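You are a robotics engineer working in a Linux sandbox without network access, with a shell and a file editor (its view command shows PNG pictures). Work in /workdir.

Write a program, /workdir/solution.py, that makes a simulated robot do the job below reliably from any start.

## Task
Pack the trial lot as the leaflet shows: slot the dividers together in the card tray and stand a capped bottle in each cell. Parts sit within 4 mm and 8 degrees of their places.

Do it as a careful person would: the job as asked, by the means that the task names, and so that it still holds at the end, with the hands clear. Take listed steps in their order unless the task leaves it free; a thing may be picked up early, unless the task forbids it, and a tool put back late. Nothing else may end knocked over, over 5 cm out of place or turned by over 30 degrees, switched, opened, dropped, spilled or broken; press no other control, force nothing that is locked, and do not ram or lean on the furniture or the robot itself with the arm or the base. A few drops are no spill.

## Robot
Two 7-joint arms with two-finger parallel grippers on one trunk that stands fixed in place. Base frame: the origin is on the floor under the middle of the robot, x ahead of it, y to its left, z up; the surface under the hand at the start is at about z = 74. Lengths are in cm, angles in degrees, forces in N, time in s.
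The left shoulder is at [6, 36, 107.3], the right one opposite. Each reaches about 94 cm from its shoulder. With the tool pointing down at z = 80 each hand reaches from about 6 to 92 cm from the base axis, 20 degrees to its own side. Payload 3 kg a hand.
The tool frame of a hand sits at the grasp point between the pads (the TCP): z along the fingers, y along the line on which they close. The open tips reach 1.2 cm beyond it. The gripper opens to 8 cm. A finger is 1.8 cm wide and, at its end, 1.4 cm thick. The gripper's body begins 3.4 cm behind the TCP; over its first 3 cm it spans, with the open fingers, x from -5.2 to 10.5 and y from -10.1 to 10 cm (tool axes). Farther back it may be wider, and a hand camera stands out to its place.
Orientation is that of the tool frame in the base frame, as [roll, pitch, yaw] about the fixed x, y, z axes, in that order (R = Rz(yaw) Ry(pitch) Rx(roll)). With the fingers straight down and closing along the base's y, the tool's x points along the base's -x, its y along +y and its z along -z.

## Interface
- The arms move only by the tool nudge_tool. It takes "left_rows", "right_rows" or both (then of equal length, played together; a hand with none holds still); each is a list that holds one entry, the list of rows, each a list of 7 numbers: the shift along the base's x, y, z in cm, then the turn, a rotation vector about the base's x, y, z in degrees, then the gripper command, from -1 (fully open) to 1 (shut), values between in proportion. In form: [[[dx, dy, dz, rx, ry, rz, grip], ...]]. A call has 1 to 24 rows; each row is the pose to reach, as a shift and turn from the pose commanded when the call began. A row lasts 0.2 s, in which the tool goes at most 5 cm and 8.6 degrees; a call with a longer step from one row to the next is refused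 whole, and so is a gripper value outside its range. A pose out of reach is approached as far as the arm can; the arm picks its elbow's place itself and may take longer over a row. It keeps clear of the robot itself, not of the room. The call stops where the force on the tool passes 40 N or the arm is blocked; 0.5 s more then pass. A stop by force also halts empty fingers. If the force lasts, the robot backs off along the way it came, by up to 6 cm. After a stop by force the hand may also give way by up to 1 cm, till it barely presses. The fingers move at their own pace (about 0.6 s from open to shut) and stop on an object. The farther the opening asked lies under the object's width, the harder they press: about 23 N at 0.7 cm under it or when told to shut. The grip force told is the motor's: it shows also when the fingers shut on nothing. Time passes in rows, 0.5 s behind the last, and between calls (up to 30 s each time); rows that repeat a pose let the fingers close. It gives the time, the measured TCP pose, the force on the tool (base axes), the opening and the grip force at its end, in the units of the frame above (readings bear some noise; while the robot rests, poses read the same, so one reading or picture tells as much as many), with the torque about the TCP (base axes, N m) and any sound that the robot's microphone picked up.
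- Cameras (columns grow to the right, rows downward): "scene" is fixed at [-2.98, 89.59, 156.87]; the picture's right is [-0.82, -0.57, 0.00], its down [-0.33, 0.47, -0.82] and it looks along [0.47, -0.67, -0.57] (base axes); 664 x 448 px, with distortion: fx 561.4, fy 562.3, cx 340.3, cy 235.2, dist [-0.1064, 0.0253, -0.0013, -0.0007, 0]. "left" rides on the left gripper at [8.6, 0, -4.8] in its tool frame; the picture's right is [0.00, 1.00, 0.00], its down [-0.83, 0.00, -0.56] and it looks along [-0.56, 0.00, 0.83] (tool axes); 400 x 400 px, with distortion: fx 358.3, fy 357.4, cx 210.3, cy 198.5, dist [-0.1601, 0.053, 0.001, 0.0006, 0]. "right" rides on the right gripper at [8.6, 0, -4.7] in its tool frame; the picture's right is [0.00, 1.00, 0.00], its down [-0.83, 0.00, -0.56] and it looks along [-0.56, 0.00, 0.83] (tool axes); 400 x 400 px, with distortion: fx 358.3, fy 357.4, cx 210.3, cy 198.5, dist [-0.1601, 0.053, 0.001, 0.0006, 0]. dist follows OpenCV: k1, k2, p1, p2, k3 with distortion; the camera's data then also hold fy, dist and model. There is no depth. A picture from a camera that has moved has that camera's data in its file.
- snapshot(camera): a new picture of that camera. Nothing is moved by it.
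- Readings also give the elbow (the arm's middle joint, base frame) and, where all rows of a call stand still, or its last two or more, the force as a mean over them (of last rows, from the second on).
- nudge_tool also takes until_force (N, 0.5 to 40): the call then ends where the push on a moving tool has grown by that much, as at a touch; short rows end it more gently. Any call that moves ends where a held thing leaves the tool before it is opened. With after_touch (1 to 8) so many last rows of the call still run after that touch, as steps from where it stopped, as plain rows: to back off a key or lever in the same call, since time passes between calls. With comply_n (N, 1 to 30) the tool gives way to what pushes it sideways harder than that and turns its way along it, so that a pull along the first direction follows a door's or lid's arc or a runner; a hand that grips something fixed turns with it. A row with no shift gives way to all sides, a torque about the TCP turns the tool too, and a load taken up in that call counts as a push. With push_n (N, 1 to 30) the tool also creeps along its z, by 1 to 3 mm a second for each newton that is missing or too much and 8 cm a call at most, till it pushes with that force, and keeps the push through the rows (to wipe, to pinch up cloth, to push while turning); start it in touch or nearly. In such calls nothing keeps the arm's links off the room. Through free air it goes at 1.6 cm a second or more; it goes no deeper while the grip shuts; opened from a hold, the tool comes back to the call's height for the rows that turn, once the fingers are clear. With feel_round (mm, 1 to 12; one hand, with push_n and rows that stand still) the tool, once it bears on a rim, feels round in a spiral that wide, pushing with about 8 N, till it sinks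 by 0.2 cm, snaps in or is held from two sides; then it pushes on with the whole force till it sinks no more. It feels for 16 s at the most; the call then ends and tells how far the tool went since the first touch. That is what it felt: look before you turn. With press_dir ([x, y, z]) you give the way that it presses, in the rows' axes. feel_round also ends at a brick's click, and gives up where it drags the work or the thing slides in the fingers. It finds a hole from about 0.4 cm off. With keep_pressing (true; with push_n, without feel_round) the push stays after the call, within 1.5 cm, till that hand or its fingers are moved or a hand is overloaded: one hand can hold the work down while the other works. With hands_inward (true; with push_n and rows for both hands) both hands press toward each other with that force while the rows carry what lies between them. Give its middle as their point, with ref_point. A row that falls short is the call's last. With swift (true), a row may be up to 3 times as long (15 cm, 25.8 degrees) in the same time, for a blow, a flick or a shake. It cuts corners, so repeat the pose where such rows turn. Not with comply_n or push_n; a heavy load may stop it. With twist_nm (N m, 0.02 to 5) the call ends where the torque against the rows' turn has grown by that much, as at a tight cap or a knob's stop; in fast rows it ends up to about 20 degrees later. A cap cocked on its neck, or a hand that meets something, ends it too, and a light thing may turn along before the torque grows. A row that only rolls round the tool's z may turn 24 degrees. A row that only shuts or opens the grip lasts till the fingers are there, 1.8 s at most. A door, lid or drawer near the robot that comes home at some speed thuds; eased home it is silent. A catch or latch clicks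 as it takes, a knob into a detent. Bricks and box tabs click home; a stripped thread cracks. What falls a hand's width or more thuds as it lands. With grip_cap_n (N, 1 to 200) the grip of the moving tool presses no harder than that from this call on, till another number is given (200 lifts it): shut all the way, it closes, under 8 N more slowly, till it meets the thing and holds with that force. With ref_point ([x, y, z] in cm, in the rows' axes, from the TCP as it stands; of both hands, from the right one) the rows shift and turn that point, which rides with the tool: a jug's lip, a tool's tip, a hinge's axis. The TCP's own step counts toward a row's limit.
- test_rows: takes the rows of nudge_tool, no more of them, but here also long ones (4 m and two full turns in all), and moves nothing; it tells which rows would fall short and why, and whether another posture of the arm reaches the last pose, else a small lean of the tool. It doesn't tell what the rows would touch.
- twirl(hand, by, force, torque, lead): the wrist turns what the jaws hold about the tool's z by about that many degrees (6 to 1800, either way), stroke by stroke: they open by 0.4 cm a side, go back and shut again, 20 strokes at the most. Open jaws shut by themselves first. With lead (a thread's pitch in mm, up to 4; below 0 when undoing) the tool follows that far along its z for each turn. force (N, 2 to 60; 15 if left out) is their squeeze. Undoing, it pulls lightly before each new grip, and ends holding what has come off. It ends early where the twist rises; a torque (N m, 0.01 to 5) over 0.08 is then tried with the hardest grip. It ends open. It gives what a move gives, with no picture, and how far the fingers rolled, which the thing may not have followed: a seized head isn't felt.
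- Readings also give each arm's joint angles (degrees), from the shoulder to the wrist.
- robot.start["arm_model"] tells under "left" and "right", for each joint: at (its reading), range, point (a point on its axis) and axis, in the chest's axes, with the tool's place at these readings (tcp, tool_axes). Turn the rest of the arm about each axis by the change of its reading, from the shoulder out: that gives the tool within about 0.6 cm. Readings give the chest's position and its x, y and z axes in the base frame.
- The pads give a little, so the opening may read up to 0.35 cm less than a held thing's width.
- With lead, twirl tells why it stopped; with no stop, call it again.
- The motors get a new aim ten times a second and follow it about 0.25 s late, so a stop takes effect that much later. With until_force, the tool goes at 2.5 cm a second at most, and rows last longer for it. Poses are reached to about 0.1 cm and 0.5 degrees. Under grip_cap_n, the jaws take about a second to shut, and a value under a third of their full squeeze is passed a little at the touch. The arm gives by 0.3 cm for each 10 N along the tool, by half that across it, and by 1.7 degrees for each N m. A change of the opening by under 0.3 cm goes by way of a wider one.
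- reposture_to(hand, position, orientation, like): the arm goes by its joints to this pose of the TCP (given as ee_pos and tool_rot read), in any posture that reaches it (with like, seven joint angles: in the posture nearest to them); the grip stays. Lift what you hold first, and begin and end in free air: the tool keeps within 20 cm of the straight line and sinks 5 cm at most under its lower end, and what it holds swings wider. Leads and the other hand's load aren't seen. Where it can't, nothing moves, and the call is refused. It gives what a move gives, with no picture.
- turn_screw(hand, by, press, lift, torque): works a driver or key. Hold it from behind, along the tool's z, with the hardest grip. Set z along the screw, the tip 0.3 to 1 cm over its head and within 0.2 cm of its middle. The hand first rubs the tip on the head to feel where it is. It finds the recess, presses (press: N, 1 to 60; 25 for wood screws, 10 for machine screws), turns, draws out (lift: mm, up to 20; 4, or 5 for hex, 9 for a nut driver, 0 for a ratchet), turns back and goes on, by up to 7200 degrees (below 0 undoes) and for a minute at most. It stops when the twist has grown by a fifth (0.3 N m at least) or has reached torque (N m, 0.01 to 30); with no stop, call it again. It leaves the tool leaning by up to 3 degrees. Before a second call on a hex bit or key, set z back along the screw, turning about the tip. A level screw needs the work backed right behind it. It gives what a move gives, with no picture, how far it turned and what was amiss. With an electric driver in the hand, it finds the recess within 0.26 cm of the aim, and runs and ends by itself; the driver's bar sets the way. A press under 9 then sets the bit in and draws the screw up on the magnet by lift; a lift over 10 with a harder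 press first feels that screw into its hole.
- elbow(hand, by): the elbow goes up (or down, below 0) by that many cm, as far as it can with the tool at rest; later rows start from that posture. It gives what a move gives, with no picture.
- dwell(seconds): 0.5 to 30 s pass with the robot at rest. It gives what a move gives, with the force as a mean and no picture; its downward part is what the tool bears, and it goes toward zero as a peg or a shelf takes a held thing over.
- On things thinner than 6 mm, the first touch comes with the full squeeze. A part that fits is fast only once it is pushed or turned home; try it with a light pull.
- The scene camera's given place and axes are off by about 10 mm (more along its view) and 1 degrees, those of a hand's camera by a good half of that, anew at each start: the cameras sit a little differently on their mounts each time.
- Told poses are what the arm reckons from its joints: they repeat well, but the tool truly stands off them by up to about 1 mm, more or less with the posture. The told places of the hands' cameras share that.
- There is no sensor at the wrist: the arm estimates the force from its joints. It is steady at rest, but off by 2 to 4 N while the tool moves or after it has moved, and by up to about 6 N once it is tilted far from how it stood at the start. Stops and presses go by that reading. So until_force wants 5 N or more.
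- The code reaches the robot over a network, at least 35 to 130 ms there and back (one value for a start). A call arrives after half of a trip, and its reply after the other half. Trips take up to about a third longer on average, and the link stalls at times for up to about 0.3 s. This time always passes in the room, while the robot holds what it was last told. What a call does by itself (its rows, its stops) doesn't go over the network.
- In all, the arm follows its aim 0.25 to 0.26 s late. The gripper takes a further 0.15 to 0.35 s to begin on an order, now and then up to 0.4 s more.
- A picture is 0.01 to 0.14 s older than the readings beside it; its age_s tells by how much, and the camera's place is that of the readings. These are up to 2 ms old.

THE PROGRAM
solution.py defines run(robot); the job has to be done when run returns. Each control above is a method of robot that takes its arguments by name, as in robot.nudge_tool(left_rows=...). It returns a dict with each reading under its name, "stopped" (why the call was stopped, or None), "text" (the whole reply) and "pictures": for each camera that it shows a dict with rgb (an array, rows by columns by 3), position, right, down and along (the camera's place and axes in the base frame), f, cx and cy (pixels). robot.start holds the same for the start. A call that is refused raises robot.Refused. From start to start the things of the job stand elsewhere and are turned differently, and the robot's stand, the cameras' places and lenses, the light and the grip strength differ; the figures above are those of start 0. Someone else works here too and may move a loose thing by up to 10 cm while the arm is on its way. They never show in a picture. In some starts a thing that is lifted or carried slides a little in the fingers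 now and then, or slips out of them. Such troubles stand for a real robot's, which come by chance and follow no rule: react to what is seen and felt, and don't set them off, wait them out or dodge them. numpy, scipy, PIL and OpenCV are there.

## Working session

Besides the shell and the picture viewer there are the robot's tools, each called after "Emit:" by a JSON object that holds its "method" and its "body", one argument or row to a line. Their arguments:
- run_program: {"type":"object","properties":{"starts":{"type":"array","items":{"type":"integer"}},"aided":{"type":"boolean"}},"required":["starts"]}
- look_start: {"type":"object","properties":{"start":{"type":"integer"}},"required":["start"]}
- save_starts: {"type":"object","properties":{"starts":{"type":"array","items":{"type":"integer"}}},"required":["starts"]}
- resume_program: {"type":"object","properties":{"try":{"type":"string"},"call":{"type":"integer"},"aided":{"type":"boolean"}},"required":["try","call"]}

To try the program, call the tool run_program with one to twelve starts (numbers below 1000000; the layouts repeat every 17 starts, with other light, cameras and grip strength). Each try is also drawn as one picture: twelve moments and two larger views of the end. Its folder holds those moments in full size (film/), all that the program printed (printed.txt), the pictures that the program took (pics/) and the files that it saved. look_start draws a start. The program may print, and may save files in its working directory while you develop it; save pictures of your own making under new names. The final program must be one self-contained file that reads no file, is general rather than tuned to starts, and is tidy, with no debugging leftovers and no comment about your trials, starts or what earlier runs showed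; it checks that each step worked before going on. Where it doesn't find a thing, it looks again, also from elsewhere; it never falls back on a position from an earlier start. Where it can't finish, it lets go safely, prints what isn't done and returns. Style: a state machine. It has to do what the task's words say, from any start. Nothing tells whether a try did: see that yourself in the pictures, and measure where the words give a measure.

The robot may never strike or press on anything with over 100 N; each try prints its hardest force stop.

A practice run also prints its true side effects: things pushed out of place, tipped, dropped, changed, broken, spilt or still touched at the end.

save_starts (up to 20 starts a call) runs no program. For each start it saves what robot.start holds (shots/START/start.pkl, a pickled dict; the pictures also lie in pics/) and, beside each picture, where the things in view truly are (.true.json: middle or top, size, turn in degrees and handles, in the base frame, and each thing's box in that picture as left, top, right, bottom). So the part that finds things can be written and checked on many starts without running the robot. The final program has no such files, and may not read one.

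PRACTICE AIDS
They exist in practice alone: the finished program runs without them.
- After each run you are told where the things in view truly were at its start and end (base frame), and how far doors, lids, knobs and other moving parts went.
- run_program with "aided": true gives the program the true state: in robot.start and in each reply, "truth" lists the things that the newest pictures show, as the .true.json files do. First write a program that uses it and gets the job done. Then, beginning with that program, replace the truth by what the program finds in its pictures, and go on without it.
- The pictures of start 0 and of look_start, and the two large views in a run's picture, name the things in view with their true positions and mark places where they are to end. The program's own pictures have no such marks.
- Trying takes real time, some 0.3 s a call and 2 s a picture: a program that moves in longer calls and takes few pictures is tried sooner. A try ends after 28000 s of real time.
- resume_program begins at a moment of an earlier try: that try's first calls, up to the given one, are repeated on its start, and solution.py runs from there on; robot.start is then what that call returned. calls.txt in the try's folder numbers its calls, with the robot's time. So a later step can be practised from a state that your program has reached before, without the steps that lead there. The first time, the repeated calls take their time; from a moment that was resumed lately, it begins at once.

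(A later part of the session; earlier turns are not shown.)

```bash
cd /workdir && ls && wc -l vis.py job.py build.py devhead.py && cat build.py && awk 'length>120{print FILENAME": "FNR": "length}' vis.py job.py
```

```text
aided1.py
aided2.py
base.py
build.py
data
dev.py
devhead.py
dv.py
job.py
mc.py
mkres.py
mont.py
pics
pk.py
rp.py
runs
shots
solution.py
start0
summ.py
summ1.py
t_amb.py
t_bot.py
t_bot2.py
t_cal.py
t_cal2.py
t_coarse.py
t_col.py
t_div.py
t_find.py
t_held.py
t_leaf.py
tmp
vis.py
  526 vis.py
 1158 job.py
    9 build.py
   57 devhead.py
 1750 total
import sys,re
mode=sys.argv[1]; v=open('vis.py').read(); j=open('job.py').read().split('\n',1)[1]
if mode=='final':
    s='\n'.join(l for l in (v+j).split('\n') if not l.rstrip().endswith('#DEV'))
else:
    head=open('devhead.py').read()
    s=v+'\n'+head+j.replace("    Job(robot).run()","    job = _S['job'] = Job(Recorder(robot))\n    try: job.run()\n    except Exception: note_exception(); raise\n    finally: note('END real', round(time.time()-_S['t0']), 'cpu', round(time.process_time()), 'setbacks', job.setbacks, 'trouble', job.trouble)")
    for extra in sys.argv[2:]: s+='\n'+(open(extra).read() if extra.endswith('.py') else extra)+'\n'
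open('solution.py','w').write(s); compile(s,'solution.py','exec'); print(len(s.split('\n')),'lines')
vis.py: 89: 121
vis.py: 101: 122
vis.py: 117: 131
vis.py: 156: 127
vis.py: 400: 165
vis.py: 457: 124
vis.py: 495: 133
vis.py: 501: 122
vis.py: 523: 202
job.py: 171: 122
job.py: 203: 121
job.py: 388: 222
job.py: 411: 126
job.py: 453: 285
job.py: 463: 174
job.py: 476: 213
job.py: 513: 121
job.py: 528: 125
job.py: 533: 124
job.py: 535: 131
job.py: 547: 126
job.py: 568: 126
job.py: 582: 121
job.py: 597: 122
job.py: 628: 125
job.py: 635: 133
job.py: 656: 125
job.py: 674: 125
job.py: 690: 125
job.py: 694: 130
job.py: 702: 131
job.py: 764: 170
job.py: 801: 185
job.py: 819: 160
job.py: 863: 131
job.py: 871: 259
job.py: 876: 129
job.py: 908: 122
job.py: 912: 196
job.py: 913: 122
job.py: 947: 171
job.py: 983: 122
job.py: 1007: 125
job.py: 1016: 121
```

```bash
cd /workdir && sed -n 1,420p vis.py
```

```text
"""Packs the trial lot: two long and three short dividers go into the card tray, then a capped bottle into each cell.

Things are found with the hand cameras by fitting their known shapes to edges in the pictures. Lengths are in cm and
angles in degrees. An aim of a hand is (x, y, z, yaw, tilt, roll), where roll is the slope of the line on which the
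fingers close and tilt is the turn about that line away from pointing down.
"""
import contextlib
import functools
import itertools
import math

import cv2
import numpy as np
from scipy.optimize import linear_sum_assignment
from scipy.spatial import ConvexHull, KDTree
from scipy.spatial.transform import Rotation

TABLE = 74.0            # height of the table top
RIM = 80.55             # height of the tray's rim, and of the dividers in their stand
CARRY = 93.5            # height of the TCP at which a held thing clears the tray and the bottles
ALOFT = 104.0           # height of the TCP at which the hand clears the leaflet too
CARD, BLUE = 0, 1       # the two channels in which edges are sought
UP = np.array([0.0, 0.0, 1.0])


# ---------------------------------------------------------------- geometry

class Pose:
    """Place and axes of a rigid thing. Calling it takes points from its own frame to the outer one."""

    def __init__(self, place, axes=np.eye(3)):
        self.place, self.axes = np.array(place, float), axes

    def __call__(self, points):
        return np.asarray(points, float) @ self.axes.T + self.place

    def __mul__(self, other):
        return Pose(self(other.place), self.axes @ other.axes)

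    def inverse(self):
        return Pose(-self.place @ self.axes, self.axes.T)

    def moved(self, twist):
        return self * Pose(twist[:3], cv2.Rodrigues(twist[3:])[0])

    @property
    def yaw(self):
        return bearing(self.axes[:, 1]) - 90

    @property
    def lean(self):
        return math.degrees(math.acos(np.clip(self.axes[2, 2], -1, 1)))


def posed(place=(0, 0, 0), yaw=0.0, lean=0.0, roll=0.0):
    """The pose whose z axis leans by so much towards the direction yaw, and is then rolled about that direction."""
    c, s, cl, sl, cr, sr = (f(math.radians(angle)) for angle in (yaw, lean, roll) for f in (math.cos, math.sin))
    return Pose(place, np.dot([[c, -s * cr, s * sr], [s, c * cr, -c * sr], [0, sr, cr]],
                              [[cl, 0, sl], [0, 1, 0], [-sl, 0, cl]]))


def tool_pose(aim):
    return posed(aim[:3], aim[3], aim[4] + 180, aim[5])


def heading(yaw):
    return np.array([math.cos(math.radians(yaw)), math.sin(math.radians(yaw)), 0.0])


def bearing(vector):
    return math.degrees(math.atan2(vector[1], vector[0]))


def wrapped(angle):
    return (angle + 180) % 360 - 180


def apart(a, b):
    """Distance as seen from above."""
    return math.hypot(a[0] - b[0], a[1] - b[1])


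def box(low, high):
    return np.array(list(itertools.product(*zip(low, high))), float)


def lathe(profile):
    """Rings of points round the z axis, one for each (radius, height)."""
    return np.array([radius * heading(angle) + height * UP for radius, height in profile for angle in range(0, 360, 10)])


def strip(start, end, width=0.3, ends=True):
    """Edge samples (point, direction, outward normal) round a level strip: the upper face of a card on edge."""
    start, end = np.array([*start, 0.0]), np.array([*end, 0.0])
    length = np.linalg.norm(end - start)
    along = (end - start) / length
    side = np.cross(UP, along)
    line = np.linspace(start + 0.3 * along, end - 0.3 * along, round(length / 0.4))
    samples = [[point + s * side * width / 2, along, s * side] for s in (1, -1) for point in line]
    if ends:
        samples += [[point + s * side, side, k * along] for point, k in ((start, -1), (end, 1)) for s in (-0.03, 0, 0.03)]
    return np.array(samples)


def placed(samples, pose):
    return np.concatenate([pose(samples[:, :1]), samples[:, 1:] @ pose.axes.T], axis=1)


# ---------------------------------------------------------------- the shapes of the parts
# The tray and the dividers have their origin in the middle of their top, with x along their length;
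# a bottle has it in its middle, with z towards the cap.

TRAY_EDGES = np.vstack([strip((-10.8, s * 7.9), (10.8, s * 7.9), 0.3, False) for s in (1, -1)]
                       + [strip((s * 10.7, a), (s * 10.7, b), 0.7, False) for s in (1, -1)
                          for a, b in ((-7.7, -3.1), (-2.1, 2.1), (3.1, 7.7))])
TRAY_SOLID = box((-11.1, -8.1, -6.4), (11.1, 8.1, 0))
DIVIDER_EDGES = {"long": np.vstack([strip((a, 0), (b, 0)) for a, b in ((-10.7, -5.75), (-4.75, -0.5), (0.5, 4.75), (5.75, 10.7))]),
                 "short": strip((-7.65, 0), (7.65, 0))}
STAND = [(kind, Pose((0, 3.6 * k, 0))) for k, kind in enumerate(["short"] * 3 + ["long"] * 2, -2)]
STAND_SOLID = box((-6.5, -9.5, -6.6), (6.5, 9.5, -3.8))
BODY = lathe([(1.92, -4.4), (2.31, -3.9), (2.31, 1.43), (1.53, 2.5)])
CAP = lathe([(2.05, 3.13), (2.05, 4.4)])
TOP = lathe([(2.2, 1.55), (2.05, 4.4)])
CAP_EDGES = np.array([[2.05 * out, np.cross(UP, out), out] for out in lathe([(1.0, 0.0)])])
BODY_CORE = lathe([(1.6, height) for height in (-3.6, -2.0, -0.4, 1.0)])[::4]
CAP_CORE = lathe([(1.3, 3.6), (0.6, 4.2)])[::4]
PAD_EDGES = np.array([(0.9, s * 1.08, z) for s in (1, -1) for z in np.arange(0.2, 0.95, 0.1)])     # in the tool frame
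LEAFLET_WIDTH, LEAFLET_HEIGHT, LEAFLET_SLOPE = 42.0, 26.5, 0.577


# ---------------------------------------------------------------- pictures

class Camera:
    """What is learnt about a hand camera: the error of its mount and the colour in which it sees the table."""

    def __init__(self):
        self.mount = np.zeros(6)
        self.white = np.full(3, 145.0)

    def balance(self, views):
        grid = level_grid((62, 0), 45, 1.5, TABLE)[15:-15]
        colours = np.vstack([sample(view.rgb, view.project(grid))[view.shows(grid)] for view in views])
        self.white = np.median(colours[colours[:, 2] >= np.percentile(colours[:, 2], 45)], axis=0)


class View:
    """One picture of a hand camera."""

    def __init__(self, picture, camera, tool, opening):
        self.rgb, self.camera = np.ascontiguousarray(picture["rgb"], np.uint8), camera
        axes = np.array([picture["right"], picture["down"], picture["along"]], float).T
        self.told = Pose(picture["position"], Rotation.from_matrix(axes).as_matrix())
        self.focal = np.array([picture["f"], picture.get("fy", picture["f"])], float)
        self.centre = np.array([picture["cx"], picture["cy"]], float)
        self.dist = np.array(picture.get("dist", [0] * 5), float)
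        self.fingers = [tool(box((-1.1, s * (opening / 2 - 0.4), -3.0), (1.1, s * (opening / 2 + 2.6), 1.4))) for s in (1, -1)]

    @property
    def eye(self):
        return self.told.moved(self.camera.mount)

    def colours(self):
        """The picture, scaled so that the table top is (1, 1, 1)."""
        return cv2.GaussianBlur(self.rgb.astype(np.float32), (0, 0), 0.7) / self.camera.white.astype(np.float32)

    def channels(self):
        return np.dstack([self.colours[..., 0] - 0.6 * self.colours[..., 2], self.colours[..., 2]])

    def project(self, points):
        local = self.eye.inverse()(points)
        depth = np.maximum(local[..., 2], np.hypot(local[..., 0], local[..., 1]) / 4 + 1e-6)
        x, y = local[..., 0] / depth, local[..., 1] / depth
        k1, k2, p1, p2, k3 = self.dist
        r = np.minimum(x * x + y * y, 1.2)
        scale = 1 + r * (k1 + r * (k2 + r * k3))
        bent = [x * scale + 2 * p1 * x * y + p2 * (r + 2 * x * x), y * scale + p1 * (r + 2 * y * y) + 2 * p2 * x * y]
        return np.stack(bent, axis=-1) * self.focal + self.centre

    def rays(self, pixels):
        flat = ((np.asarray(pixels, float) - self.centre) / self.focal).reshape(-1, 1, 2)
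        rays = np.insert(cv2.undistortPoints(flat, np.eye(3), self.dist)[:, 0], 2, 1.0, axis=1) @ self.eye.axes.T
        return rays / np.linalg.norm(rays, axis=1, keepdims=True)

    def at_height(self, pixels, height):
        """Where the rays of these pixels pass that height, 80 cm away at the most."""
        rays, eye = self.rays(pixels), self.eye.place
        return eye + rays * np.minimum((height - eye[2]) / np.minimum(rays[:, 2:], -0.01), 80)

    def free(self, solids=()):
        """Mask of the pixels that neither the fingers nor the given convex solids cover."""
        mask = np.zeros(self.rgb.shape[:2], np.uint8)
        mask[3:-3, 3:-3] = 1
        for solid in [*self.fingers, *solids]:
            cv2.fillConvexPoly(mask, cv2.convexHull(self.project(solid).round().astype(np.int32)), 0)
        return mask

    def shows(self, points, solids=()):
        return sample(self.free(solids), self.project(points)) > 0


def sample(image, pixels):
    """The image's values at an array of pixel positions; zero outside it."""
    flat = pixels.reshape(-1, 2).astype(np.float32)
    padded = np.pad(flat, ((0, 64 - len(flat) % 64), (0, 0))).reshape(-1, 64, 2)
    values = cv2.remap(image, padded, None, cv2.INTER_LINEAR).reshape(-1, *image.shape[2:])
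    return values[:len(flat)].reshape(*pixels.shape[:-1], *image.shape[2:])


def level_grid(centre, span, step, height):
    ticks = np.arange(-round(span / step), round(span / step) + 1) * step
    x, y = np.meshgrid(centre[0] + ticks, centre[1] + ticks, indexing="ij")
    return np.dstack([x, y, np.full_like(x, height)])


def peaks(score, distance, count):
    """Indices of the highest values of a map that lie at least so many cells apart."""
    score, found = score.astype(np.float32), []
    for _ in range(count):
        i, j = np.unravel_index(np.argmax(score), score.shape)
        found.append((i, j))
        cv2.circle(score, (int(j), int(i)), round(distance), -1.0, -1)
    return found


# ---------------------------------------------------------------- fitting shapes to edges

def card_outline(samples, solids=()):
    """Outline of a thing made of cards on edge, whose upper faces are brighter and browner than what is round them."""
    def outline(view, pose):
        points = pose(samples[:, 0])
        pixels = view.project(points)
        along, outward = (view.project(points + 0.05 * samples[:, k] @ pose.axes.T) - pixels for k in (1, 2))
        normals = along[:, ::-1] * (1, -1) / np.maximum(np.linalg.norm(along, axis=1, keepdims=True), 1e-9)
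        normals *= np.sign(np.sum(normals * outward, axis=1, keepdims=True))
        seen = view.shows(points, solids)
        return points[seen], normals[seen], CARD
    return outline


def silhouette(view, solid):
    """Evenly spaced points round a convex solid's outline, and the outward normals in the picture."""
    pixels = view.project(solid)
    loop = cv2.convexHull(pixels.astype(np.float32), returnPoints=False)[:, 0]
    loop = np.r_[loop, loop[0]]
    sides = np.diff(pixels[loop], axis=0)
    marks = np.r_[0, np.cumsum(np.linalg.norm(sides, axis=1))]
    at = np.linspace(0, marks[-1], 60, endpoint=False)
    side = sides[np.minimum(np.searchsorted(marks, at, side="right"), len(sides)) - 1]
    points = np.stack([np.interp(at, marks, solid[loop, k]) for k in range(3)], axis=1)
    return points, side[:, ::-1] * (1, -1) / np.maximum(np.linalg.norm(side, axis=1, keepdims=True), 1e-9)


def bottle_outline(solids=(), with_body=True):
    """Outline of a bottle: its white cap is bluer than what is round it, and its amber body is less blue."""
    def outline(view, pose):
        body, cap = pose(BODY), pose(CAP)
        cap_in_front = pose.inverse()(view.eye.place)[2] > 2.0
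        parts = [(cap, 1, [] if cap_in_front else [body]), (body, -1, [cap] if cap_in_front else [])]
        points, normals = [], []
        for solid, sign, cover in parts[:1 + with_body]:
            rim, outward = silhouette(view, solid)
            seen = view.shows(rim, [*solids, *cover])
            points.append(rim[seen])
            normals.append(sign * outward[seen])
        return np.vstack(points), np.vstack(normals), BLUE
    return outline


def pad_outline(view, tool):
    """Outline of the dark pads, shut on a divider, against the lighter fingers."""
    return tool(PAD_EDGES), np.sign(PAD_EDGES[:, 1:2]) * (-1, 0), BLUE


def match_edges(view, points, normals, channel, reach):
    """Seeks the strongest near step from bright to dark along each normal.

    Gives its distance in pixels, a weight for it, and how fast the outline shifts there as the point moves."""
    offsets = np.arange(-reach - 1.5, reach + 1.6, 0.5)
    pixels = view.project(points)
    across = pixels[:, None] + offsets[:, None] * normals[:, None]
    tangents = (normals[:, ::-1] * (1, -1))[:, None]
    values = np.mean([sample(view.channels, across + k * tangents)[..., channel] for k in (-1.5, 0, 1.5)], axis=0)
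    step, offsets = values[:, :-4] - values[:, 4:], offsets[3:-3]
    middle, rows = step[:, 1:-1], np.arange(len(points))
    tops = (middle >= step[:, :-2]) & (middle > step[:, 2:]) & (middle > 0)
    best = np.argmax(tops * np.minimum(middle, 0.15) * np.exp(-(offsets / reach) ** 2), axis=1)
    before, top, after = (step[rows, best + k] for k in range(3))
    shift = offsets[best] + 0.25 * np.clip((before - after) / np.minimum(before - 2 * top + after, -1e-6), -1, 1)
    weight = tops[rows, best] * np.clip((top - 0.015) / 0.07, 0, 1)
    slope = [np.sum((view.project(points + 0.01 * axis) - pixels) * normals, axis=1) / 0.01 for axis in np.eye(3)]
    return shift, weight, np.stack(slope, axis=1)


def twist_rows(pose, points, slope):
    return np.c_[slope @ pose.axes, np.cross(points - pose.place, slope) @ pose.axes]


class Fit:
    """A fitted pose, with the share and the number of its edge samples that the pictures bear out."""

    def __init__(self, pose, share=0.0, count=0.0):
        self.pose, self.share, self.count = pose, share, count

    def good(self, share, count):
        return self.share >= share and self.count >= count


def fit(views, outline, pose, sigma, reaches=(6, 4, 3, 2, 2), camera=None):
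    """Shifts and turns a shape, by about sigma along and about its own axes, till its edges lie on those in the views.

    Given a camera, it fits the error of that camera's mount as well."""
    sigma = np.r_[sigma, [0.5 if camera else 0.0] * 6] * np.tile(np.repeat([1, math.pi / 180], 3), 2)
    total = np.r_[np.zeros(6), camera.mount if camera else np.zeros(6)] / np.maximum(sigma, 1e-9)
    result = Fit(pose)
    for reach in reaches:
        matches = []
        for view in views:
            points, normals, channel = outline(view, pose)
            if len(points):
                shift, weight, slope = match_edges(view, points, normals, channel, reach)
                rows = np.c_[twist_rows(pose, points, slope), -twist_rows(view.eye, points, slope)] * sigma
                matches.append((rows, shift, weight))
        if not matches:
            return Fit(pose)
        rows, shifts, weights = map(np.concatenate, zip(*matches))
        change = np.zeros(12)
        for scale in np.geomspace(reach, max(0.7, reach / 4), 5):
            trust = weights / (1 + ((shifts - rows @ change) / scale) ** 2) ** 2
            change = np.linalg.solve(rows.T @ (rows * trust[:, None]) + np.eye(12), rows.T @ (trust * shifts) - total)
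        total += change
        pose = pose.moved((change * sigma)[:6])
        if camera:
            camera.mount = (total * sigma)[6:]
        agreed = weights * (np.abs(shifts - rows @ change) < 1.4)
        result = Fit(pose, agreed.mean(), agreed.sum())
    return result


def search(view, samples, channel, centre, radius, height, yaws=(0,), count=1, step=0.15):
    """Tries a level outline at every place round a centre and at every yaw; gives the best (score, pose) pairs."""
    margin = round(np.linalg.norm(samples[:, 0], axis=1).max() / step) + 1
    grid = level_grid(centre, radius + margin * step, step, height)
    gx, gy = np.gradient(cv2.GaussianBlur(sample(view.channels, view.project(grid))[..., channel], (0, 0), 0.6))
    size, near = np.hypot(gx, gy) + 1e-6, np.ones((3, 3))
    strength = cv2.erode(np.uint8(view.shows(grid)), near) * np.clip(size / 0.04, 0, 1)
    facing = [cv2.dilate(strength * np.clip(-(gx * math.cos(a) + gy * math.sin(a)) / size, 0, 1) ** 6, near)
              for a in np.radians(np.arange(0, 360, 10))]
    width = len(grid) - 2 * margin
    scores = np.zeros((len(yaws), width, width), np.float32)
    for score, yaw in zip(scores, yaws):
        for point, _, outward in placed(samples, posed(yaw=yaw)):
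            i, j = round(point[0] / step) + margin, round(point[1] / step) + margin
            score += facing[round(bearing(outward) / 10) % 36][i:i + width, j:j + width]
    best = scores.max(axis=0) / len(samples)
    return [(best[i, j], posed(grid[i + margin, j + margin], yaws[np.argmax(scores[:, i, j])]))
            for i, j in peaks(best, 3.0 / step, count)]


# ---------------------------------------------------------------- finding things

def brown(colours):
    red, green, blue = np.moveaxis(colours, -1, 0)
    return (red > 1.3 * blue) & (red < 1.5 * green) & (red > 0.2)


def amber(colours):
    red, green, blue = np.moveaxis(colours, -1, 0)
    return ((blue < 0.27) & (green < 0.68 * red + 0.025) | (green < 0.17)) & (red > 0.04)


def white(colours):
    red, _, blue = np.moveaxis(colours, -1, 0)
    return (blue > 0.4) & (red > 0.85 * blue) & (red < 1.15 * blue) | (blue > 1.2)      # glare hides the true hue


def card_heaps(views, count):
    """The places on the table that the views agree are most covered with card."""
    grid = level_grid((60, 0), 70, 1.0, TABLE + 3.5)
    hits, looks = np.zeros(grid.shape[:2]), np.zeros(grid.shape[:2])
    for view in views:
        seen = view.shows(grid)
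        hits += seen & brown(sample(view.colours, view.project(grid)))
        looks += seen
    cover = cv2.GaussianBlur((hits / (looks + 0.3)) ** 2, (0, 0), 5)
    return [grid[i, j] for i, j in peaks(cover, 17, count)]


def slid_divider(views, name, pose):
    """The pose of a divider in its stand: the one given, unless its ends show that it has slid along its slot."""
    half, slides = DIVIDER_EDGES[name][:, 0, 0].max(), np.arange(-60, 61) * 0.05
    lines = pose([[(x, y, 0) for x in np.arange(-half - 3, half + 3.01, 0.05)] for y in (-0.08, 0, 0.08)])
    card = [brown(sample(view.colours, view.project(lines))).any(axis=0) | ~view.shows(lines[1]) for view in views]
    covered = 0.05 * np.convolve(np.all(card, axis=0), np.ones(lines.shape[1] - len(slides) + 1), "valid")
    best = slides[covered > covered.max() - 0.07]
    least = np.clip(0, best[0], best[-1])
    slide = least if np.ptp(best) > 1.2 else best.mean()        # with an end out of sight, many slides look alike
    plain = abs(slide) > 0.25 and covered.max() - covered[len(slides) // 2] > 0.07 + 0.5 * abs(least)
    note('  slid', name, round(float(slide * plain), 2), len(best), round(covered.max() * 0.5 / half, 2), true_error(name, pose * Pose((slide * plain, 0, 0))))  #DEV
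    return pose * Pose((slide, 0, 0)) if plain else pose


def textured_points(views):
    """Points in space, triangulated from the features that two views share."""
    sift, features, points = cv2.SIFT_create(contrastThreshold=0.02), [], []
    for view in views:
        keys, codes = sift.detectAndCompute(cv2.cvtColor(view.rgb, cv2.COLOR_RGB2GRAY), view.free())
        if len(keys) > 5:
            features.append((view.eye.place, view.rays([key.pt for key in keys]), codes))
    for (a, rays_a, codes_a), (b, rays_b, codes_b) in itertools.combinations(features, 2):
        if 8 < np.linalg.norm(a - b) < 45:
            for best, second in cv2.BFMatcher().knnMatch(codes_a, codes_b, k=2):
                if best.distance < 0.8 * second.distance:
                    ray_a, ray_b = rays_a[best.queryIdx], rays_b[best.trainIdx]
                    s, t = np.linalg.lstsq(np.c_[ray_a, -ray_b], b - a, rcond=None)[0]
                    if min(s, t) > 10 and np.linalg.norm(a + s * ray_a - b - t * ray_b) < 1.5:
                        points.append((a + s * ray_a + b + t * ray_b) / 2)
    return np.reshape(points, (-1, 3))
```

```bash
cd /workdir && sed -n 420,530p vis.py
```

```text
def leaflet_plane(views):
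    """The rough pose of the middle of the leaflet's foot, from the printed features on its leaning board; or None."""
    points = textured_points(views) - TABLE * UP
    points = points[(points[:, 2] > 2) & (points[:, 2] < LEAFLET_HEIGHT)]
    best, pose = 12, None
    for yaw in range(-40, 41):
        depth = points @ (heading(yaw) - LEAFLET_SLOPE * UP)
        counts, edges = np.histogram(depth, np.arange(40, 130, 0.2), weights=0.2 + (points[:, 2] > 10))
        votes = np.convolve(counts, np.ones(7), "same")
        if votes.max() > best:
            best, foot = votes.max(), edges[np.argmax(votes)] + 0.1
            middle = np.median(points[np.abs(depth - foot) < 0.7] @ heading(yaw + 90))
            pose = posed(TABLE * UP, yaw) * Pose((foot, middle, 0))
    return pose


def find_leaflet(views, margin):
    """Points that cover the leaflet's board and its sides, a margin outside them; none if it isn't seen."""
    pose = leaflet_plane(views)
    if pose is None:
        return np.zeros((0, 3))
    half, sides = LEAFLET_WIDTH / 2, np.arange(-36, 36.1, 0.4)
    board = np.array([[(LEAFLET_SLOPE * height, side, height) for side in sides] for height in range(2, 25, 2)])
    masks = [(view, view.free()) for view in views if view.shows(pose(board)).mean() > 0.05]

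    def framed(guess):
        """How plainly the views show two bright side edges in that plane, and the pose that lies between them."""
        steps, width = np.zeros(len(sides) - 2), round(LEAFLET_WIDTH / 0.4)
        for view, mask in masks:
            pixels = view.project(guess(board))
            seen, blue = sample(mask, pixels), sample(view.channels, pixels)[..., BLUE]
            steps += np.sum(np.clip(blue[:, 2:] - blue[:, :-2], -0.3, 0.3) * seen[:, 2:] * seen[:, :-2], axis=0)
        scores = steps[:-width] - steps[width:]
        return scores.max(), guess * Pose((0, sides[np.argmax(scores) + 1] + half, 0))

    for turns, shifts in ((np.arange(-12, 13, 2), np.arange(-3, 3.1)), (np.arange(-2, 2.1, 0.5), np.arange(-1, 1.1, 0.25))):
        guesses = [pose * posed((shift, 0, 0), turn) for turn in turns for shift in shifts]
        pose = max(map(framed, guesses), key=lambda result: result[0])[1]
    heights, half = np.arange(0, LEAFLET_HEIGHT + 1, 1.5), half + margin
    front = [(LEAFLET_SLOPE * z - margin, y, z) for z in heights for y in np.linspace(-half, half, 30)]
    props = [(x, y, z) for z in heights for y in (-half, half) for x in np.arange(LEAFLET_SLOPE * z, 16, 1.5)]
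    return pose(front + props)


def bottle_colours(views, pose, solids=()):
    """The shares of a bottle's cap that look white and of its body that look amber; nan for a part out of sight."""
    cap, body = [], []
    for view in views:
        cap_in_front = pose.inverse()(view.eye.place)[2] > 2.0
        points = pose(CAP_CORE)[view.shows(pose(CAP_CORE), [*solids, *([] if cap_in_front else [pose(BODY)])])]
        cap += list(white(sample(view.colours, view.project(points))))
        points = pose(BODY_CORE)[view.shows(pose(BODY_CORE), [*solids, pose(CAP * (1.1, 1.1, 1.0))])]
        body += list(amber(sample(view.colours, view.project(points))))
    return [np.mean(part) if len(part) >= 8 else math.nan for part in (cap, body)]


def standing_bottles(views, taken, floor=TABLE):
    """Poses of the upright bottles on that floor that the views show, other than those near the poses taken."""
    found = []
    for view in views:
        corners = view.at_height(box((0, 0), np.subtract(view.rgb.shape[1::-1], (0, 30))), floor + 8.8)
        centre, radius = (corners.min(axis=0) + corners.max(axis=0)) / 2, min(40, np.ptp(corners, axis=0).max() / 2)
        for score, top in search(view, CAP_EDGES, BLUE, centre, radius, floor + 8.8, count=24, step=0.2):
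            pose = Pose(top.place - 4.4 * UP)
            if score < 0.45 or any(apart(pose.place, other.place) < 3.5 for other in [*taken, *found]):
                continue
            showing = [other for other in views if other.shows(pose(CAP_CORE)).mean() > 0.3]
            if bottle_colours(showing, pose)[1] < 0.4:
                continue
            result = fit(showing, bottle_outline(), pose, (0.5, 0.5, 0.1, 0.5, 0.5, 0), (9, 6, 4, 3, 2, 2))
            cap, body = bottle_colours(showing, result.pose)
            hidden = math.isnan(body) and result.good(0.9, 70)      # from straight above, the cap hides the body
            if result.good(0.45, 25) and cap > 0.7 and (body > 0.55 or hidden):
                if hidden: note('  from above', result.pose.place.round(1), round(float(result.share), 2), round(result.count))  #DEV
                found.append(result.pose)
    return found


def fallen_bottles(views, solids, tray=None):
    """Poses of the bottles that lie on the table, or on the tray, where the solids leave a patch of amber unexplained."""
    rests, sigma, found = [(TABLE + 2.35, 90)], (0.1, 1, 1, 8, 1.5, 0), []      # height of the amber part, and lean
    if tray:
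        rests = [(RIM + rise, lean) for rise, lean in ((2.1, 92), (2.3, 112), (1.6, 72), (1.6, 52), (1.9, 32))]
        sigma = (1, 1, 1, 8, 8, 0)
    for view in views:
        cover = [*solids, *(pose(BODY * 1.15) for pose in found)]
        patches = cv2.morphologyEx(view.free(cover) & amber(view.colours), cv2.MORPH_OPEN, np.ones((7, 7)))
        _, _, stats, middles = cv2.connectedComponentsWithStats(patches)
        for area, middle in zip(stats[1:, -1], middles[1:]):
            place = view.at_height(middle, rests[0][0])[0]
            size = area * (np.linalg.norm(place - view.eye.place) / view.focal[0]) ** 2
            if not 8 < size < 90 or tray and apart(place, tray.place) > 14:
                continue
            showing = [other for other in views if other.shows(place + box((-3, -3, 0), (3, 3, 0))).all()]
            showing = sorted(showing, key=lambda other: np.linalg.norm(other.eye.place - place))[:3]
            guesses = [posed(view.at_height(middle, height)[0], yaw, lean) * Pose(1.1 * UP)
                       for height, lean in rests for yaw in range(0, 360, 20)]
            likely = np.nan_to_num([np.prod(bottle_colours(showing, guess, solids)) for guess in guesses])
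            fits = [fit(showing, bottle_outline(solids), guesses[k], sigma, (12, 9, 6, 4, 3, 2, 2))
                    for k in np.argsort(-likely)[:12] if likely[k] > 0.3]
            best = max(fits, key=lambda result: result.count, default=Fit(None))
            if best.pose: note('  fallen', best.pose.place.round(1), round(best.pose.lean), round(float(best.share), 2), round(best.count), np.round(bottle_colours(showing, best.pose, solids), 2))  #DEV
            if best.good(0.6, 35) and np.prod(bottle_colours(showing, best.pose, solids)) > 0.5:
                found += [best.pose] * all(apart(best.pose.place, pose.place) > 4 for pose in found)
    return found
```

```bash
cd /workdir && sed -n 1,385p job.py
```

```text
from vis import *  #DEV


# ---------------------------------------------------------------- the hands

class Lost(Exception):
    """The held thing has left the fingers."""


class Blocked(Exception):
    """A move could not be made, or did not get to its end."""


class Hand:
    def __init__(self, robot, name):
        self.robot, self.name, self.side = robot, name, 1 if name == "left" else -1
        self.shoulder = np.array([6.0, 36.0 * self.side, 107.3])
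        self.rest = np.array([34.0, 58.0 * self.side, 106.0, 0.0, 0.0, 0.0])
        self.reading, self.command, self.least_opening = robot.start, -1.0, None
        self.camera = Camera()
        self.eye = self.pose.inverse() * View(robot.start["pictures"][name], self.camera, self.pose, 8.0).told

    @property
    def pose(self):
        axes = Rotation.from_euler("xyz", self.reading[self.name + "_tool_rot"], degrees=True).as_matrix()
        return Pose(self.reading[self.name + "_ee_pos"], axes)

    @property
    def aim(self):
        return self.aim_for(self.pose)

    @property
    def opening(self):
        return self.reading[self.name + "_opening"]

    @property
    def holding(self):
        return self.least_opening is not None

    def facing(self, place):
        return bearing(np.subtract(place[:3], self.shoulder))

    def aim_for(self, tool):
        """The aim for a pose of the tool, with its yaw counted round the way that the last joint can turn."""
        middle = self.facing(tool.place) - 45 * self.side
        tilt, roll = math.atan2(tool.axes[2, 0], -tool.axes[2, 2]), math.asin(np.clip(tool.axes[2, 1], -1, 1))
        return np.array([*tool.place, middle + wrapped(tool.yaw - middle), math.degrees(tilt), math.degrees(roll)])

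    def spare_reach(self, aim):
        """How far the wrist stays inside its workspace at that aim; below zero the arm can't take it."""
        if abs(aim[3] - self.facing(aim) + 45 * self.side) > 152 or abs(aim[4]) > 75 or abs(aim[5]) > 35:
            return -1.0
        axis = tool_pose(aim).axes[:, 2]
        flange = aim[:3] - 21.0 * axis - self.shoulder
        along = flange @ axis
        wrist = math.hypot(along, np.linalg.norm(flange - along * axis) - 8.8)
        return min(71.0 - wrist, wrist - 23.5)

    def rows(self, aims):
        pose, turn, rows = self.pose, np.zeros(3), []
        for aim in aims:
            short = Rotation.from_matrix(tool_pose(aim).axes @ pose.axes.T).as_rotvec(degrees=True)
            long = short * (1 - 360 / max(np.linalg.norm(short), 1e-6))
            turn = short if np.linalg.norm(short - turn) < np.linalg.norm(long - turn) else long
            rows.append(np.r_[aim[:3] - pose.place, turn, self.command].tolist())
        return {self.name + "_rows": [rows]}

    def can_follow(self, path):
        """Asks the robot whether the arm can pass through these aims."""
        legs = [(a, b) for a, b in zip([self.aim, *path], path) if np.abs(a - b).max() > 0.3]
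        aims = [aim for a, b in legs for aim in between(a, b, 99, 70)]
        try:
            return not aims or "every row is in reach" in self.robot.test_rows(**self.rows(aims[:24]))["text"]
        except self.robot.Refused:
            return False

    def nudge(self, aims, **options):
        self.reading = self.robot.nudge_tool(**self.rows(aims), **options)
        stop = self.reading["stopped"] or ""
        note_reading(self)  #DEV
        if self.holding and ("left the tool" in stop or self.opening < self.least_opening):
            self.least_opening = None
            raise Lost
        if "left the tool" in stop:
            return self.nudge(between(self.aim, aims[-1], 2.0, 7.0)[:24], **options)
        if "out of reach" in self.reading["text"] or stop and "as much as was asked" not in stop:
            raise Blocked
        return bool(stop)

    def move(self, *path, step=4.0, **options):
        """Goes along straight lines through the aims and comes to rest; True if a touch ends it before."""
        aims = [aim for a, b in zip([self.aim, *path], path) for aim in between(a, b, step, 7.0)]
        for k in range(0, len(aims), 22):
            part = aims[k:k + 22]
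            if self.nudge(part + part[-1:] * 2, **options):
                return True
        return False

    def feel_to(self, aim, force=7.0, step=0.4):
        """Goes to the aim unless something is in the way, and gives how far short of it the hand stands.

        The force reading is noisy in motion, so a touch only counts when it comes again at the same place."""
        short = math.inf
        for _ in range(5):
            touched = self.move(aim, step=step, until_force=force)
            before, short = short, np.linalg.norm(self.pose.place - aim[:3])
            if not touched or short < 0.3 or before - short < 0.3:
                break
        return short

    def open(self, opening):
        self.command, self.least_opening = 1 - opening / 4, None
        self.nudge([self.aim] * 2)

    def shut(self, width):
        """Grips a thing of about that width; False if the fingers stop somewhere else."""
        self.command = 1 - max(0.0, width - 1.0) / 4
        self.nudge([self.aim] * 3)
        if max(0.08, width - 0.4) < self.opening < width + 0.3:
            self.least_opening = max(0.06, width - 0.5)
        return self.holding

    def look(self):
        picture = self.robot.snapshot(camera=self.name)["pictures"][self.name]
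        note_view()  #DEV
        return View(picture, self.camera, self.pose, self.opening)


def between(start, goal, step, turn):
    """Aims on the line from start to goal, no farther apart than that step and that turn."""
    count = max(np.linalg.norm(goal[:3] - start[:3]) / step, np.linalg.norm(goal[3:] - start[3:]) / turn, 1)
    return list(np.linspace(start, goal, math.ceil(count) + 1)[1:])


def raised(aim, height):
    return np.r_[aim[:2], max(aim[2], height), aim[3:]]


def shifted(aim, shift):
    return aim + np.r_[shift, 0, 0, 0]


def backed(aim, distance):
    return shifted(aim, -distance * tool_pose(aim).axes[:, 2])


def retreat(aim):
    """The way on which the opened fingers leave a part."""
    return [backed(aim, 4), raised(backed(aim, 4), CARRY)]


def box_distance(points, low, high):
    return np.linalg.norm(np.maximum(np.maximum(low - points, points - high), 0), axis=1).min(initial=99.0)


def clearance(aim, opening, obstacles):
    """The gap that fingertips, fingers and the gripper's body keep from the obstacle points and from the table."""
    tool, gap = tool_pose(aim), opening / 2
    points = tool.inverse()(obstacles)
    points[:, 1] = np.abs(points[:, 1])
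    lows = np.array([(-0.9, gap, -1.2), (-1.3, gap, -3.4), (-5.2, 0, -24)])
    highs = np.array([(0.9, gap + 1.4, 1.2), (1.3, gap + 3.0, -1.2), (10.5, 10, -3.4)])
    slopes = np.array([tool.axes[2, 0], -abs(tool.axes[2, 1]), tool.axes[2, 2]])
    lowest = aim[2] + np.minimum(lows * slopes, highs * slopes).sum(axis=1).min()
    return min(lowest - TABLE, *(box_distance(points, low, high) for low, high in zip(lows, highs)))


# ---------------------------------------------------------------- the parts and their places

class Grip:
    """A way to hold a part: at a height on its axis, with the tool slanted against that axis and a little short of it."""

    def __init__(self, height, slant, width, spread, cost, short=0.0):
        self.tool = posed(height * UP, lean=slant + 180) * Pose(-short * UP)
        self.width, self.opening, self.cost = width, width + spread, cost


class Kind:
    """A kind of part: its extent, points on its surface, and the grips with which it can be put into the tray."""

    def __init__(self, name, low, high, skin, grips):
        self.name, self.low, self.high, self.skin, self.grips = name, np.array(low), np.array(high), skin, grips


def divider_kind(name, half):
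    skin = np.array([(x, 0, z) for x in np.linspace(-half, half, 22) for z in (0, -2.9, -5.8)])
    grips = [Grip(height, slant, 0.3, 1.9, cost + 2 * abs(slant))
             for height, cost in ((-0.9, 0), (-0.4, 45)) for slant in (0, 8, -8, 15, -12, 21, 27)]
    return Kind(name, (-half, -0.15, -5.8), (half, 0.15, 0), skin, grips)


DIVIDERS = {"long": divider_kind("long", 10.7), "short": divider_kind("short", 7.65)}
BOTTLE = Kind("bottle", (-2.3, -2.3, -4.4), (2.3, 2.3, 4.4),
              lathe([(2.3, -4.4), (2.3, -2.5), (2.3, -0.5), (2.3, 1.5), (2.05, 3.1), (2.05, 4.4), (0.8, 4.4)])[::3],
              [Grip(3.7, slant, 4.0, 2.2, 2 * abs(slant)) for slant in (0, 8, -8, 15, -12, 21, -18, 27, -25, -33)])
RIGHTING_GRIPS = [Grip(3.7, slant, 4.0, spread, cost + more, short)          # suit a bottle both lying and standing
                  for slant, cost in ((-45, 0), (-38, 10), (-55, 10), (-65, 30), (65, 30), (72, 40))
                  for spread, short, more in ((2.2, 0.0, 0), (1.1, 0.4, 30))]
LIFTING_GRIPS = [Grip(height, slant, width, 1.2, abs(abs(slant) - 90), 0.6)  # only take a fallen bottle elsewhere
                 for height, width in ((3.7, 4.0), (0.0, 4.55), (-2.8, 4.55))
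                 for slant in (-40, -55, -70, -90, -110, 70, 90, 110, 125, 140)]
TRAY_SKIN = np.vstack([TRAY_EDGES[::2, 0] - depth * UP for depth in (0, 1.7, 3.4, 5)])
TRAY_WALLS = [posed((10.7 * k, 0, 0), 90) for k in (1, -1)] + [Pose((x, y, 0)) for x in (2.6, -2.6) for y in (7.9, -7.9)]
STAND_SKIN = np.array([(x, y, -4.0) for x in np.linspace(-6, 6, 9) for y in np.linspace(-9, 9, 13)])
ENTRY_SHIFTS = ((0, 0), (0, 0), (0, 0.2), (0, -0.2), (0.2, 0), (-0.2, 0))    # by the number of misses so far


class Part:
    """A loose part and where it is."""

    def __init__(self, kind, pose):
        self.kind, self.pose = kind, pose

    @property
    def upright(self):
        return self.pose.lean < 12

    @property
    def skin(self):
        return self.pose(self.kind.skin)

    def frames(self, yaw=0.0):
        """Its pose, spun about its axis in the ways that make no difference to it."""
        if self.kind is not BOTTLE:
            return [self.pose, self.pose * posed(yaw=180)]
        if self.upright:
            return [self.pose * posed(yaw=spin + yaw - self.pose.yaw) for spin in np.arange(0, 360, 22.5)]
        level = posed(self.pose.place, bearing(self.pose.axes[:, 2]), self.pose.lean)
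        return [level * posed(yaw=spin) for spin in range(0, 360, 12)]


class Seat:
    """The place of a part in the tray, and the spins about its axis at which the fingers have room there."""

    def __init__(self, kind, pose, spins):
        self.kind, self.pose, self.spins = kind, pose, spins
        self.filled, self.misses = False, 0


def leaflet_seats(tray):
    """The seats in the leaflet's order: long dividers, short ones, then bottles row by row, each from the far side."""
    far_x, far_y = np.where(tray.place[:2] @ tray.axes[:2, :2] > 0, 1, -1)
    return ([Seat(DIVIDERS["long"], Pose((0, 2.63 * far_y * k, -0.2)), (0, 180)) for k in (1, -1)]
            + [Seat(DIVIDERS["short"], posed((5.25 * far_x * k, 0, -0.2), 90), (0, 180)) for k in (1, 0, -1)]
            + [Seat(BOTTLE, Pose((5.25 * far_x * k, 5.26 * far_y * row, -1.55)), (45, 135, 225, 315))
               for row in (1, 0, -1) for k in (1.5, 0.5, -0.5, -1.5)])


class Transfer:
    """A planned move of one part, from the pose origin to the pose goal, which may be that of a seat."""

    def __init__(self, hand, part, grip, origin, goal, seat):
        self.hand, self.part, self.grip, self.origin, self.goal, self.seat = hand, part, grip, origin, goal, seat
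        self.held = grip.tool.inverse()     # the part's pose in the tool frame
        self.misses = 0

    @property
    def pick(self):
        return self.hand.aim_for(self.origin * self.grip.tool)

    @property
    def place(self):
        return self.hand.aim_for(self.goal * self.held.inverse())

    @property
    def load(self):
        return Part(self.part.kind, self.held)


# ---------------------------------------------------------------- what is known of the table

STEEP, SLANTING = (22, 12, 0, -10, -20), (0, -10, 12, 22)       # tilts of a looking hand, in the order of preference


class Bench:
    def __init__(self, robot):
        self.hands = [Hand(robot, name) for name in ("left", "right")]
        self.leaflet = np.zeros((0, 3))
        self.tray = self.stand = None
        self.seats, self.parts = [], []
        self.footholds = []     # places where something stood, so that there is table between them

    def loose(self, kind):
        return [part for part in self.parts if part.kind is kind]

    def stocked(self):
        """The dividers that are still in their stand."""
        return [part for part in self.parts if part.kind is not BOTTLE and not self.over_tray(part.pose.place)]

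    def packed(self):
        return [Part(seat.kind, self.tray * seat.pose) for seat in self.seats if seat.filled]

    def missing(self):
        """How many of the twelve bottles are neither packed nor known on the table."""
        return 12 - sum(part.kind is BOTTLE for part in self.parts + self.packed())

    def over_tray(self, place, margin=0.0):
        return bool(np.all(np.abs(self.tray.inverse()(place)[:2]) < np.array([11.1, 8.1]) + margin))

    def off_table(self, places):
        """How far the places lie outside the area that is known to be table; below zero inside it."""
        sides = ConvexHull(np.array(self.footholds)[:, :2], qhull_options="QJ").equations
        return (np.asarray(places)[..., :2] @ sides[:, :2].T + sides[:, 2]).max(axis=-1)

    def obstacles(self, but=None):
        fixed = [pose(skin) for pose, skin in ((self.tray, TRAY_SKIN), (self.stand, STAND_SKIN)) if pose]
        return np.vstack([self.leaflet, *fixed, *(part.skin for part in self.parts + self.packed() if part is not but)])

    def nearest_hand(self, place):
        return min(self.hands, key=lambda hand: apart(hand.shoulder, place))

    # ---- getting about

    def route(self, hand, start, goal, opening, load=None):
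        """A clear path from one aim to another that goes up, across and down; None if there is none."""
        obstacles = self.obstacles()

        def clear(aim):
            if load:
                points = (tool_pose(aim) * load.pose).inverse()(obstacles)
                if box_distance(points, load.kind.low, load.kind.high) < 0.3:
                    return False
            return hand.spare_reach(aim) > -0.5 and clearance(aim, opening, obstacles) > 0.3

        for inward, height in ((0, CARRY), (12, CARRY), (0, ALOFT), (12, ALOFT), (24, CARRY)):
            ends = [raised(start, height), raised(goal, height)]
            detour = [shifted(aim, -inward * heading(hand.facing(aim))) for aim in ends if inward]
            path = [ends[0], *detour, ends[1]]
            if all(clear(aim) for a, b in zip(path, path[1:]) for aim in between(a, b, 3, 12)):
                return path + [goal]
        return None

    def travel(self, hand, goal, load=None, step=4.0):
        path = self.route(hand, hand.aim, goal, hand.opening, load)
        if path is None:
            raise Blocked
        hand.move(*path, step=step)

    def park(self, hand):
        if np.linalg.norm(hand.aim[:3] - hand.rest[:3]) > 1:
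            hand.move(*self.route(hand, hand.aim, hand.rest, hand.opening) or (raised(hand.aim, ALOFT), hand.rest))

    def make_room_for(self, hand):
        for other in self.hands:
            if other is not hand:
                self.park(other)

    # ---- looking

    def viewpoint(self, hand, target, distance, yaw, tilts=STEEP):
        """An aim at that yaw from which the hand's camera looks at the target; None if there is none."""
        obstacles = self.obstacles()
        for tilt in tilts:
            tool = posed(yaw=yaw, lean=tilt + 180)
            centre = (tool * hand.eye.moved(hand.camera.mount))((0, -0.1 * distance, distance))
            aim = hand.aim_for(Pose(target - centre, tool.axes))
            if aim[2] > CARRY - 2 and hand.spare_reach(aim) > 0.5 and clearance(aim, 8.0, obstacles) > 2:
                return aim
        return None

    def look_from(self, hand, aims):
        """Views from those of the aims that the hand can get to."""
        self.make_room_for(hand)
        for aim in aims:
            path = None if aim is None else self.route(hand, hand.aim, aim, hand.opening)
            if path and hand.can_follow(path):
                hand.move(*path)
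                yield hand.look()

    def look_at(self, target, distance, count, hand=None, tilts=STEEP):
        """Up to so many views of a target, from different sides, beginning near the hand's present yaw."""
        hand = hand or self.nearest_hand(target)
        yaw = hand.facing(target) + np.clip(wrapped(hand.aim[3] - hand.facing(target)), -60, 60)
        aims = (self.viewpoint(hand, target + side * heading(yaw + 90), far, yaw + turn, tilts)
                for far in (distance, distance + 10) for turn, side in ((0, 0), (-40, -3), (40, 3), (-80, 0), (80, 0)))
        return list(itertools.islice(self.look_from(hand, aims), count))

    def fit_tray(self, views, load=None):
        """Brings the tray's pose up to date; False if the views don't show it near there."""
        edges = np.vstack([TRAY_EDGES] + [placed(DIVIDER_EDGES[seat.kind.name], seat.pose) for seat in self.seats
                                          if seat.filled and seat.kind is not BOTTLE])
        solids = [part.pose(TOP * (1.1, 1.1, 1.0)) for part in self.parts + self.packed() if part.kind is BOTTLE]
        if load and load.kind is BOTTLE:
            solids.append(load.pose(BODY * 1.05))
        elif load:
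```

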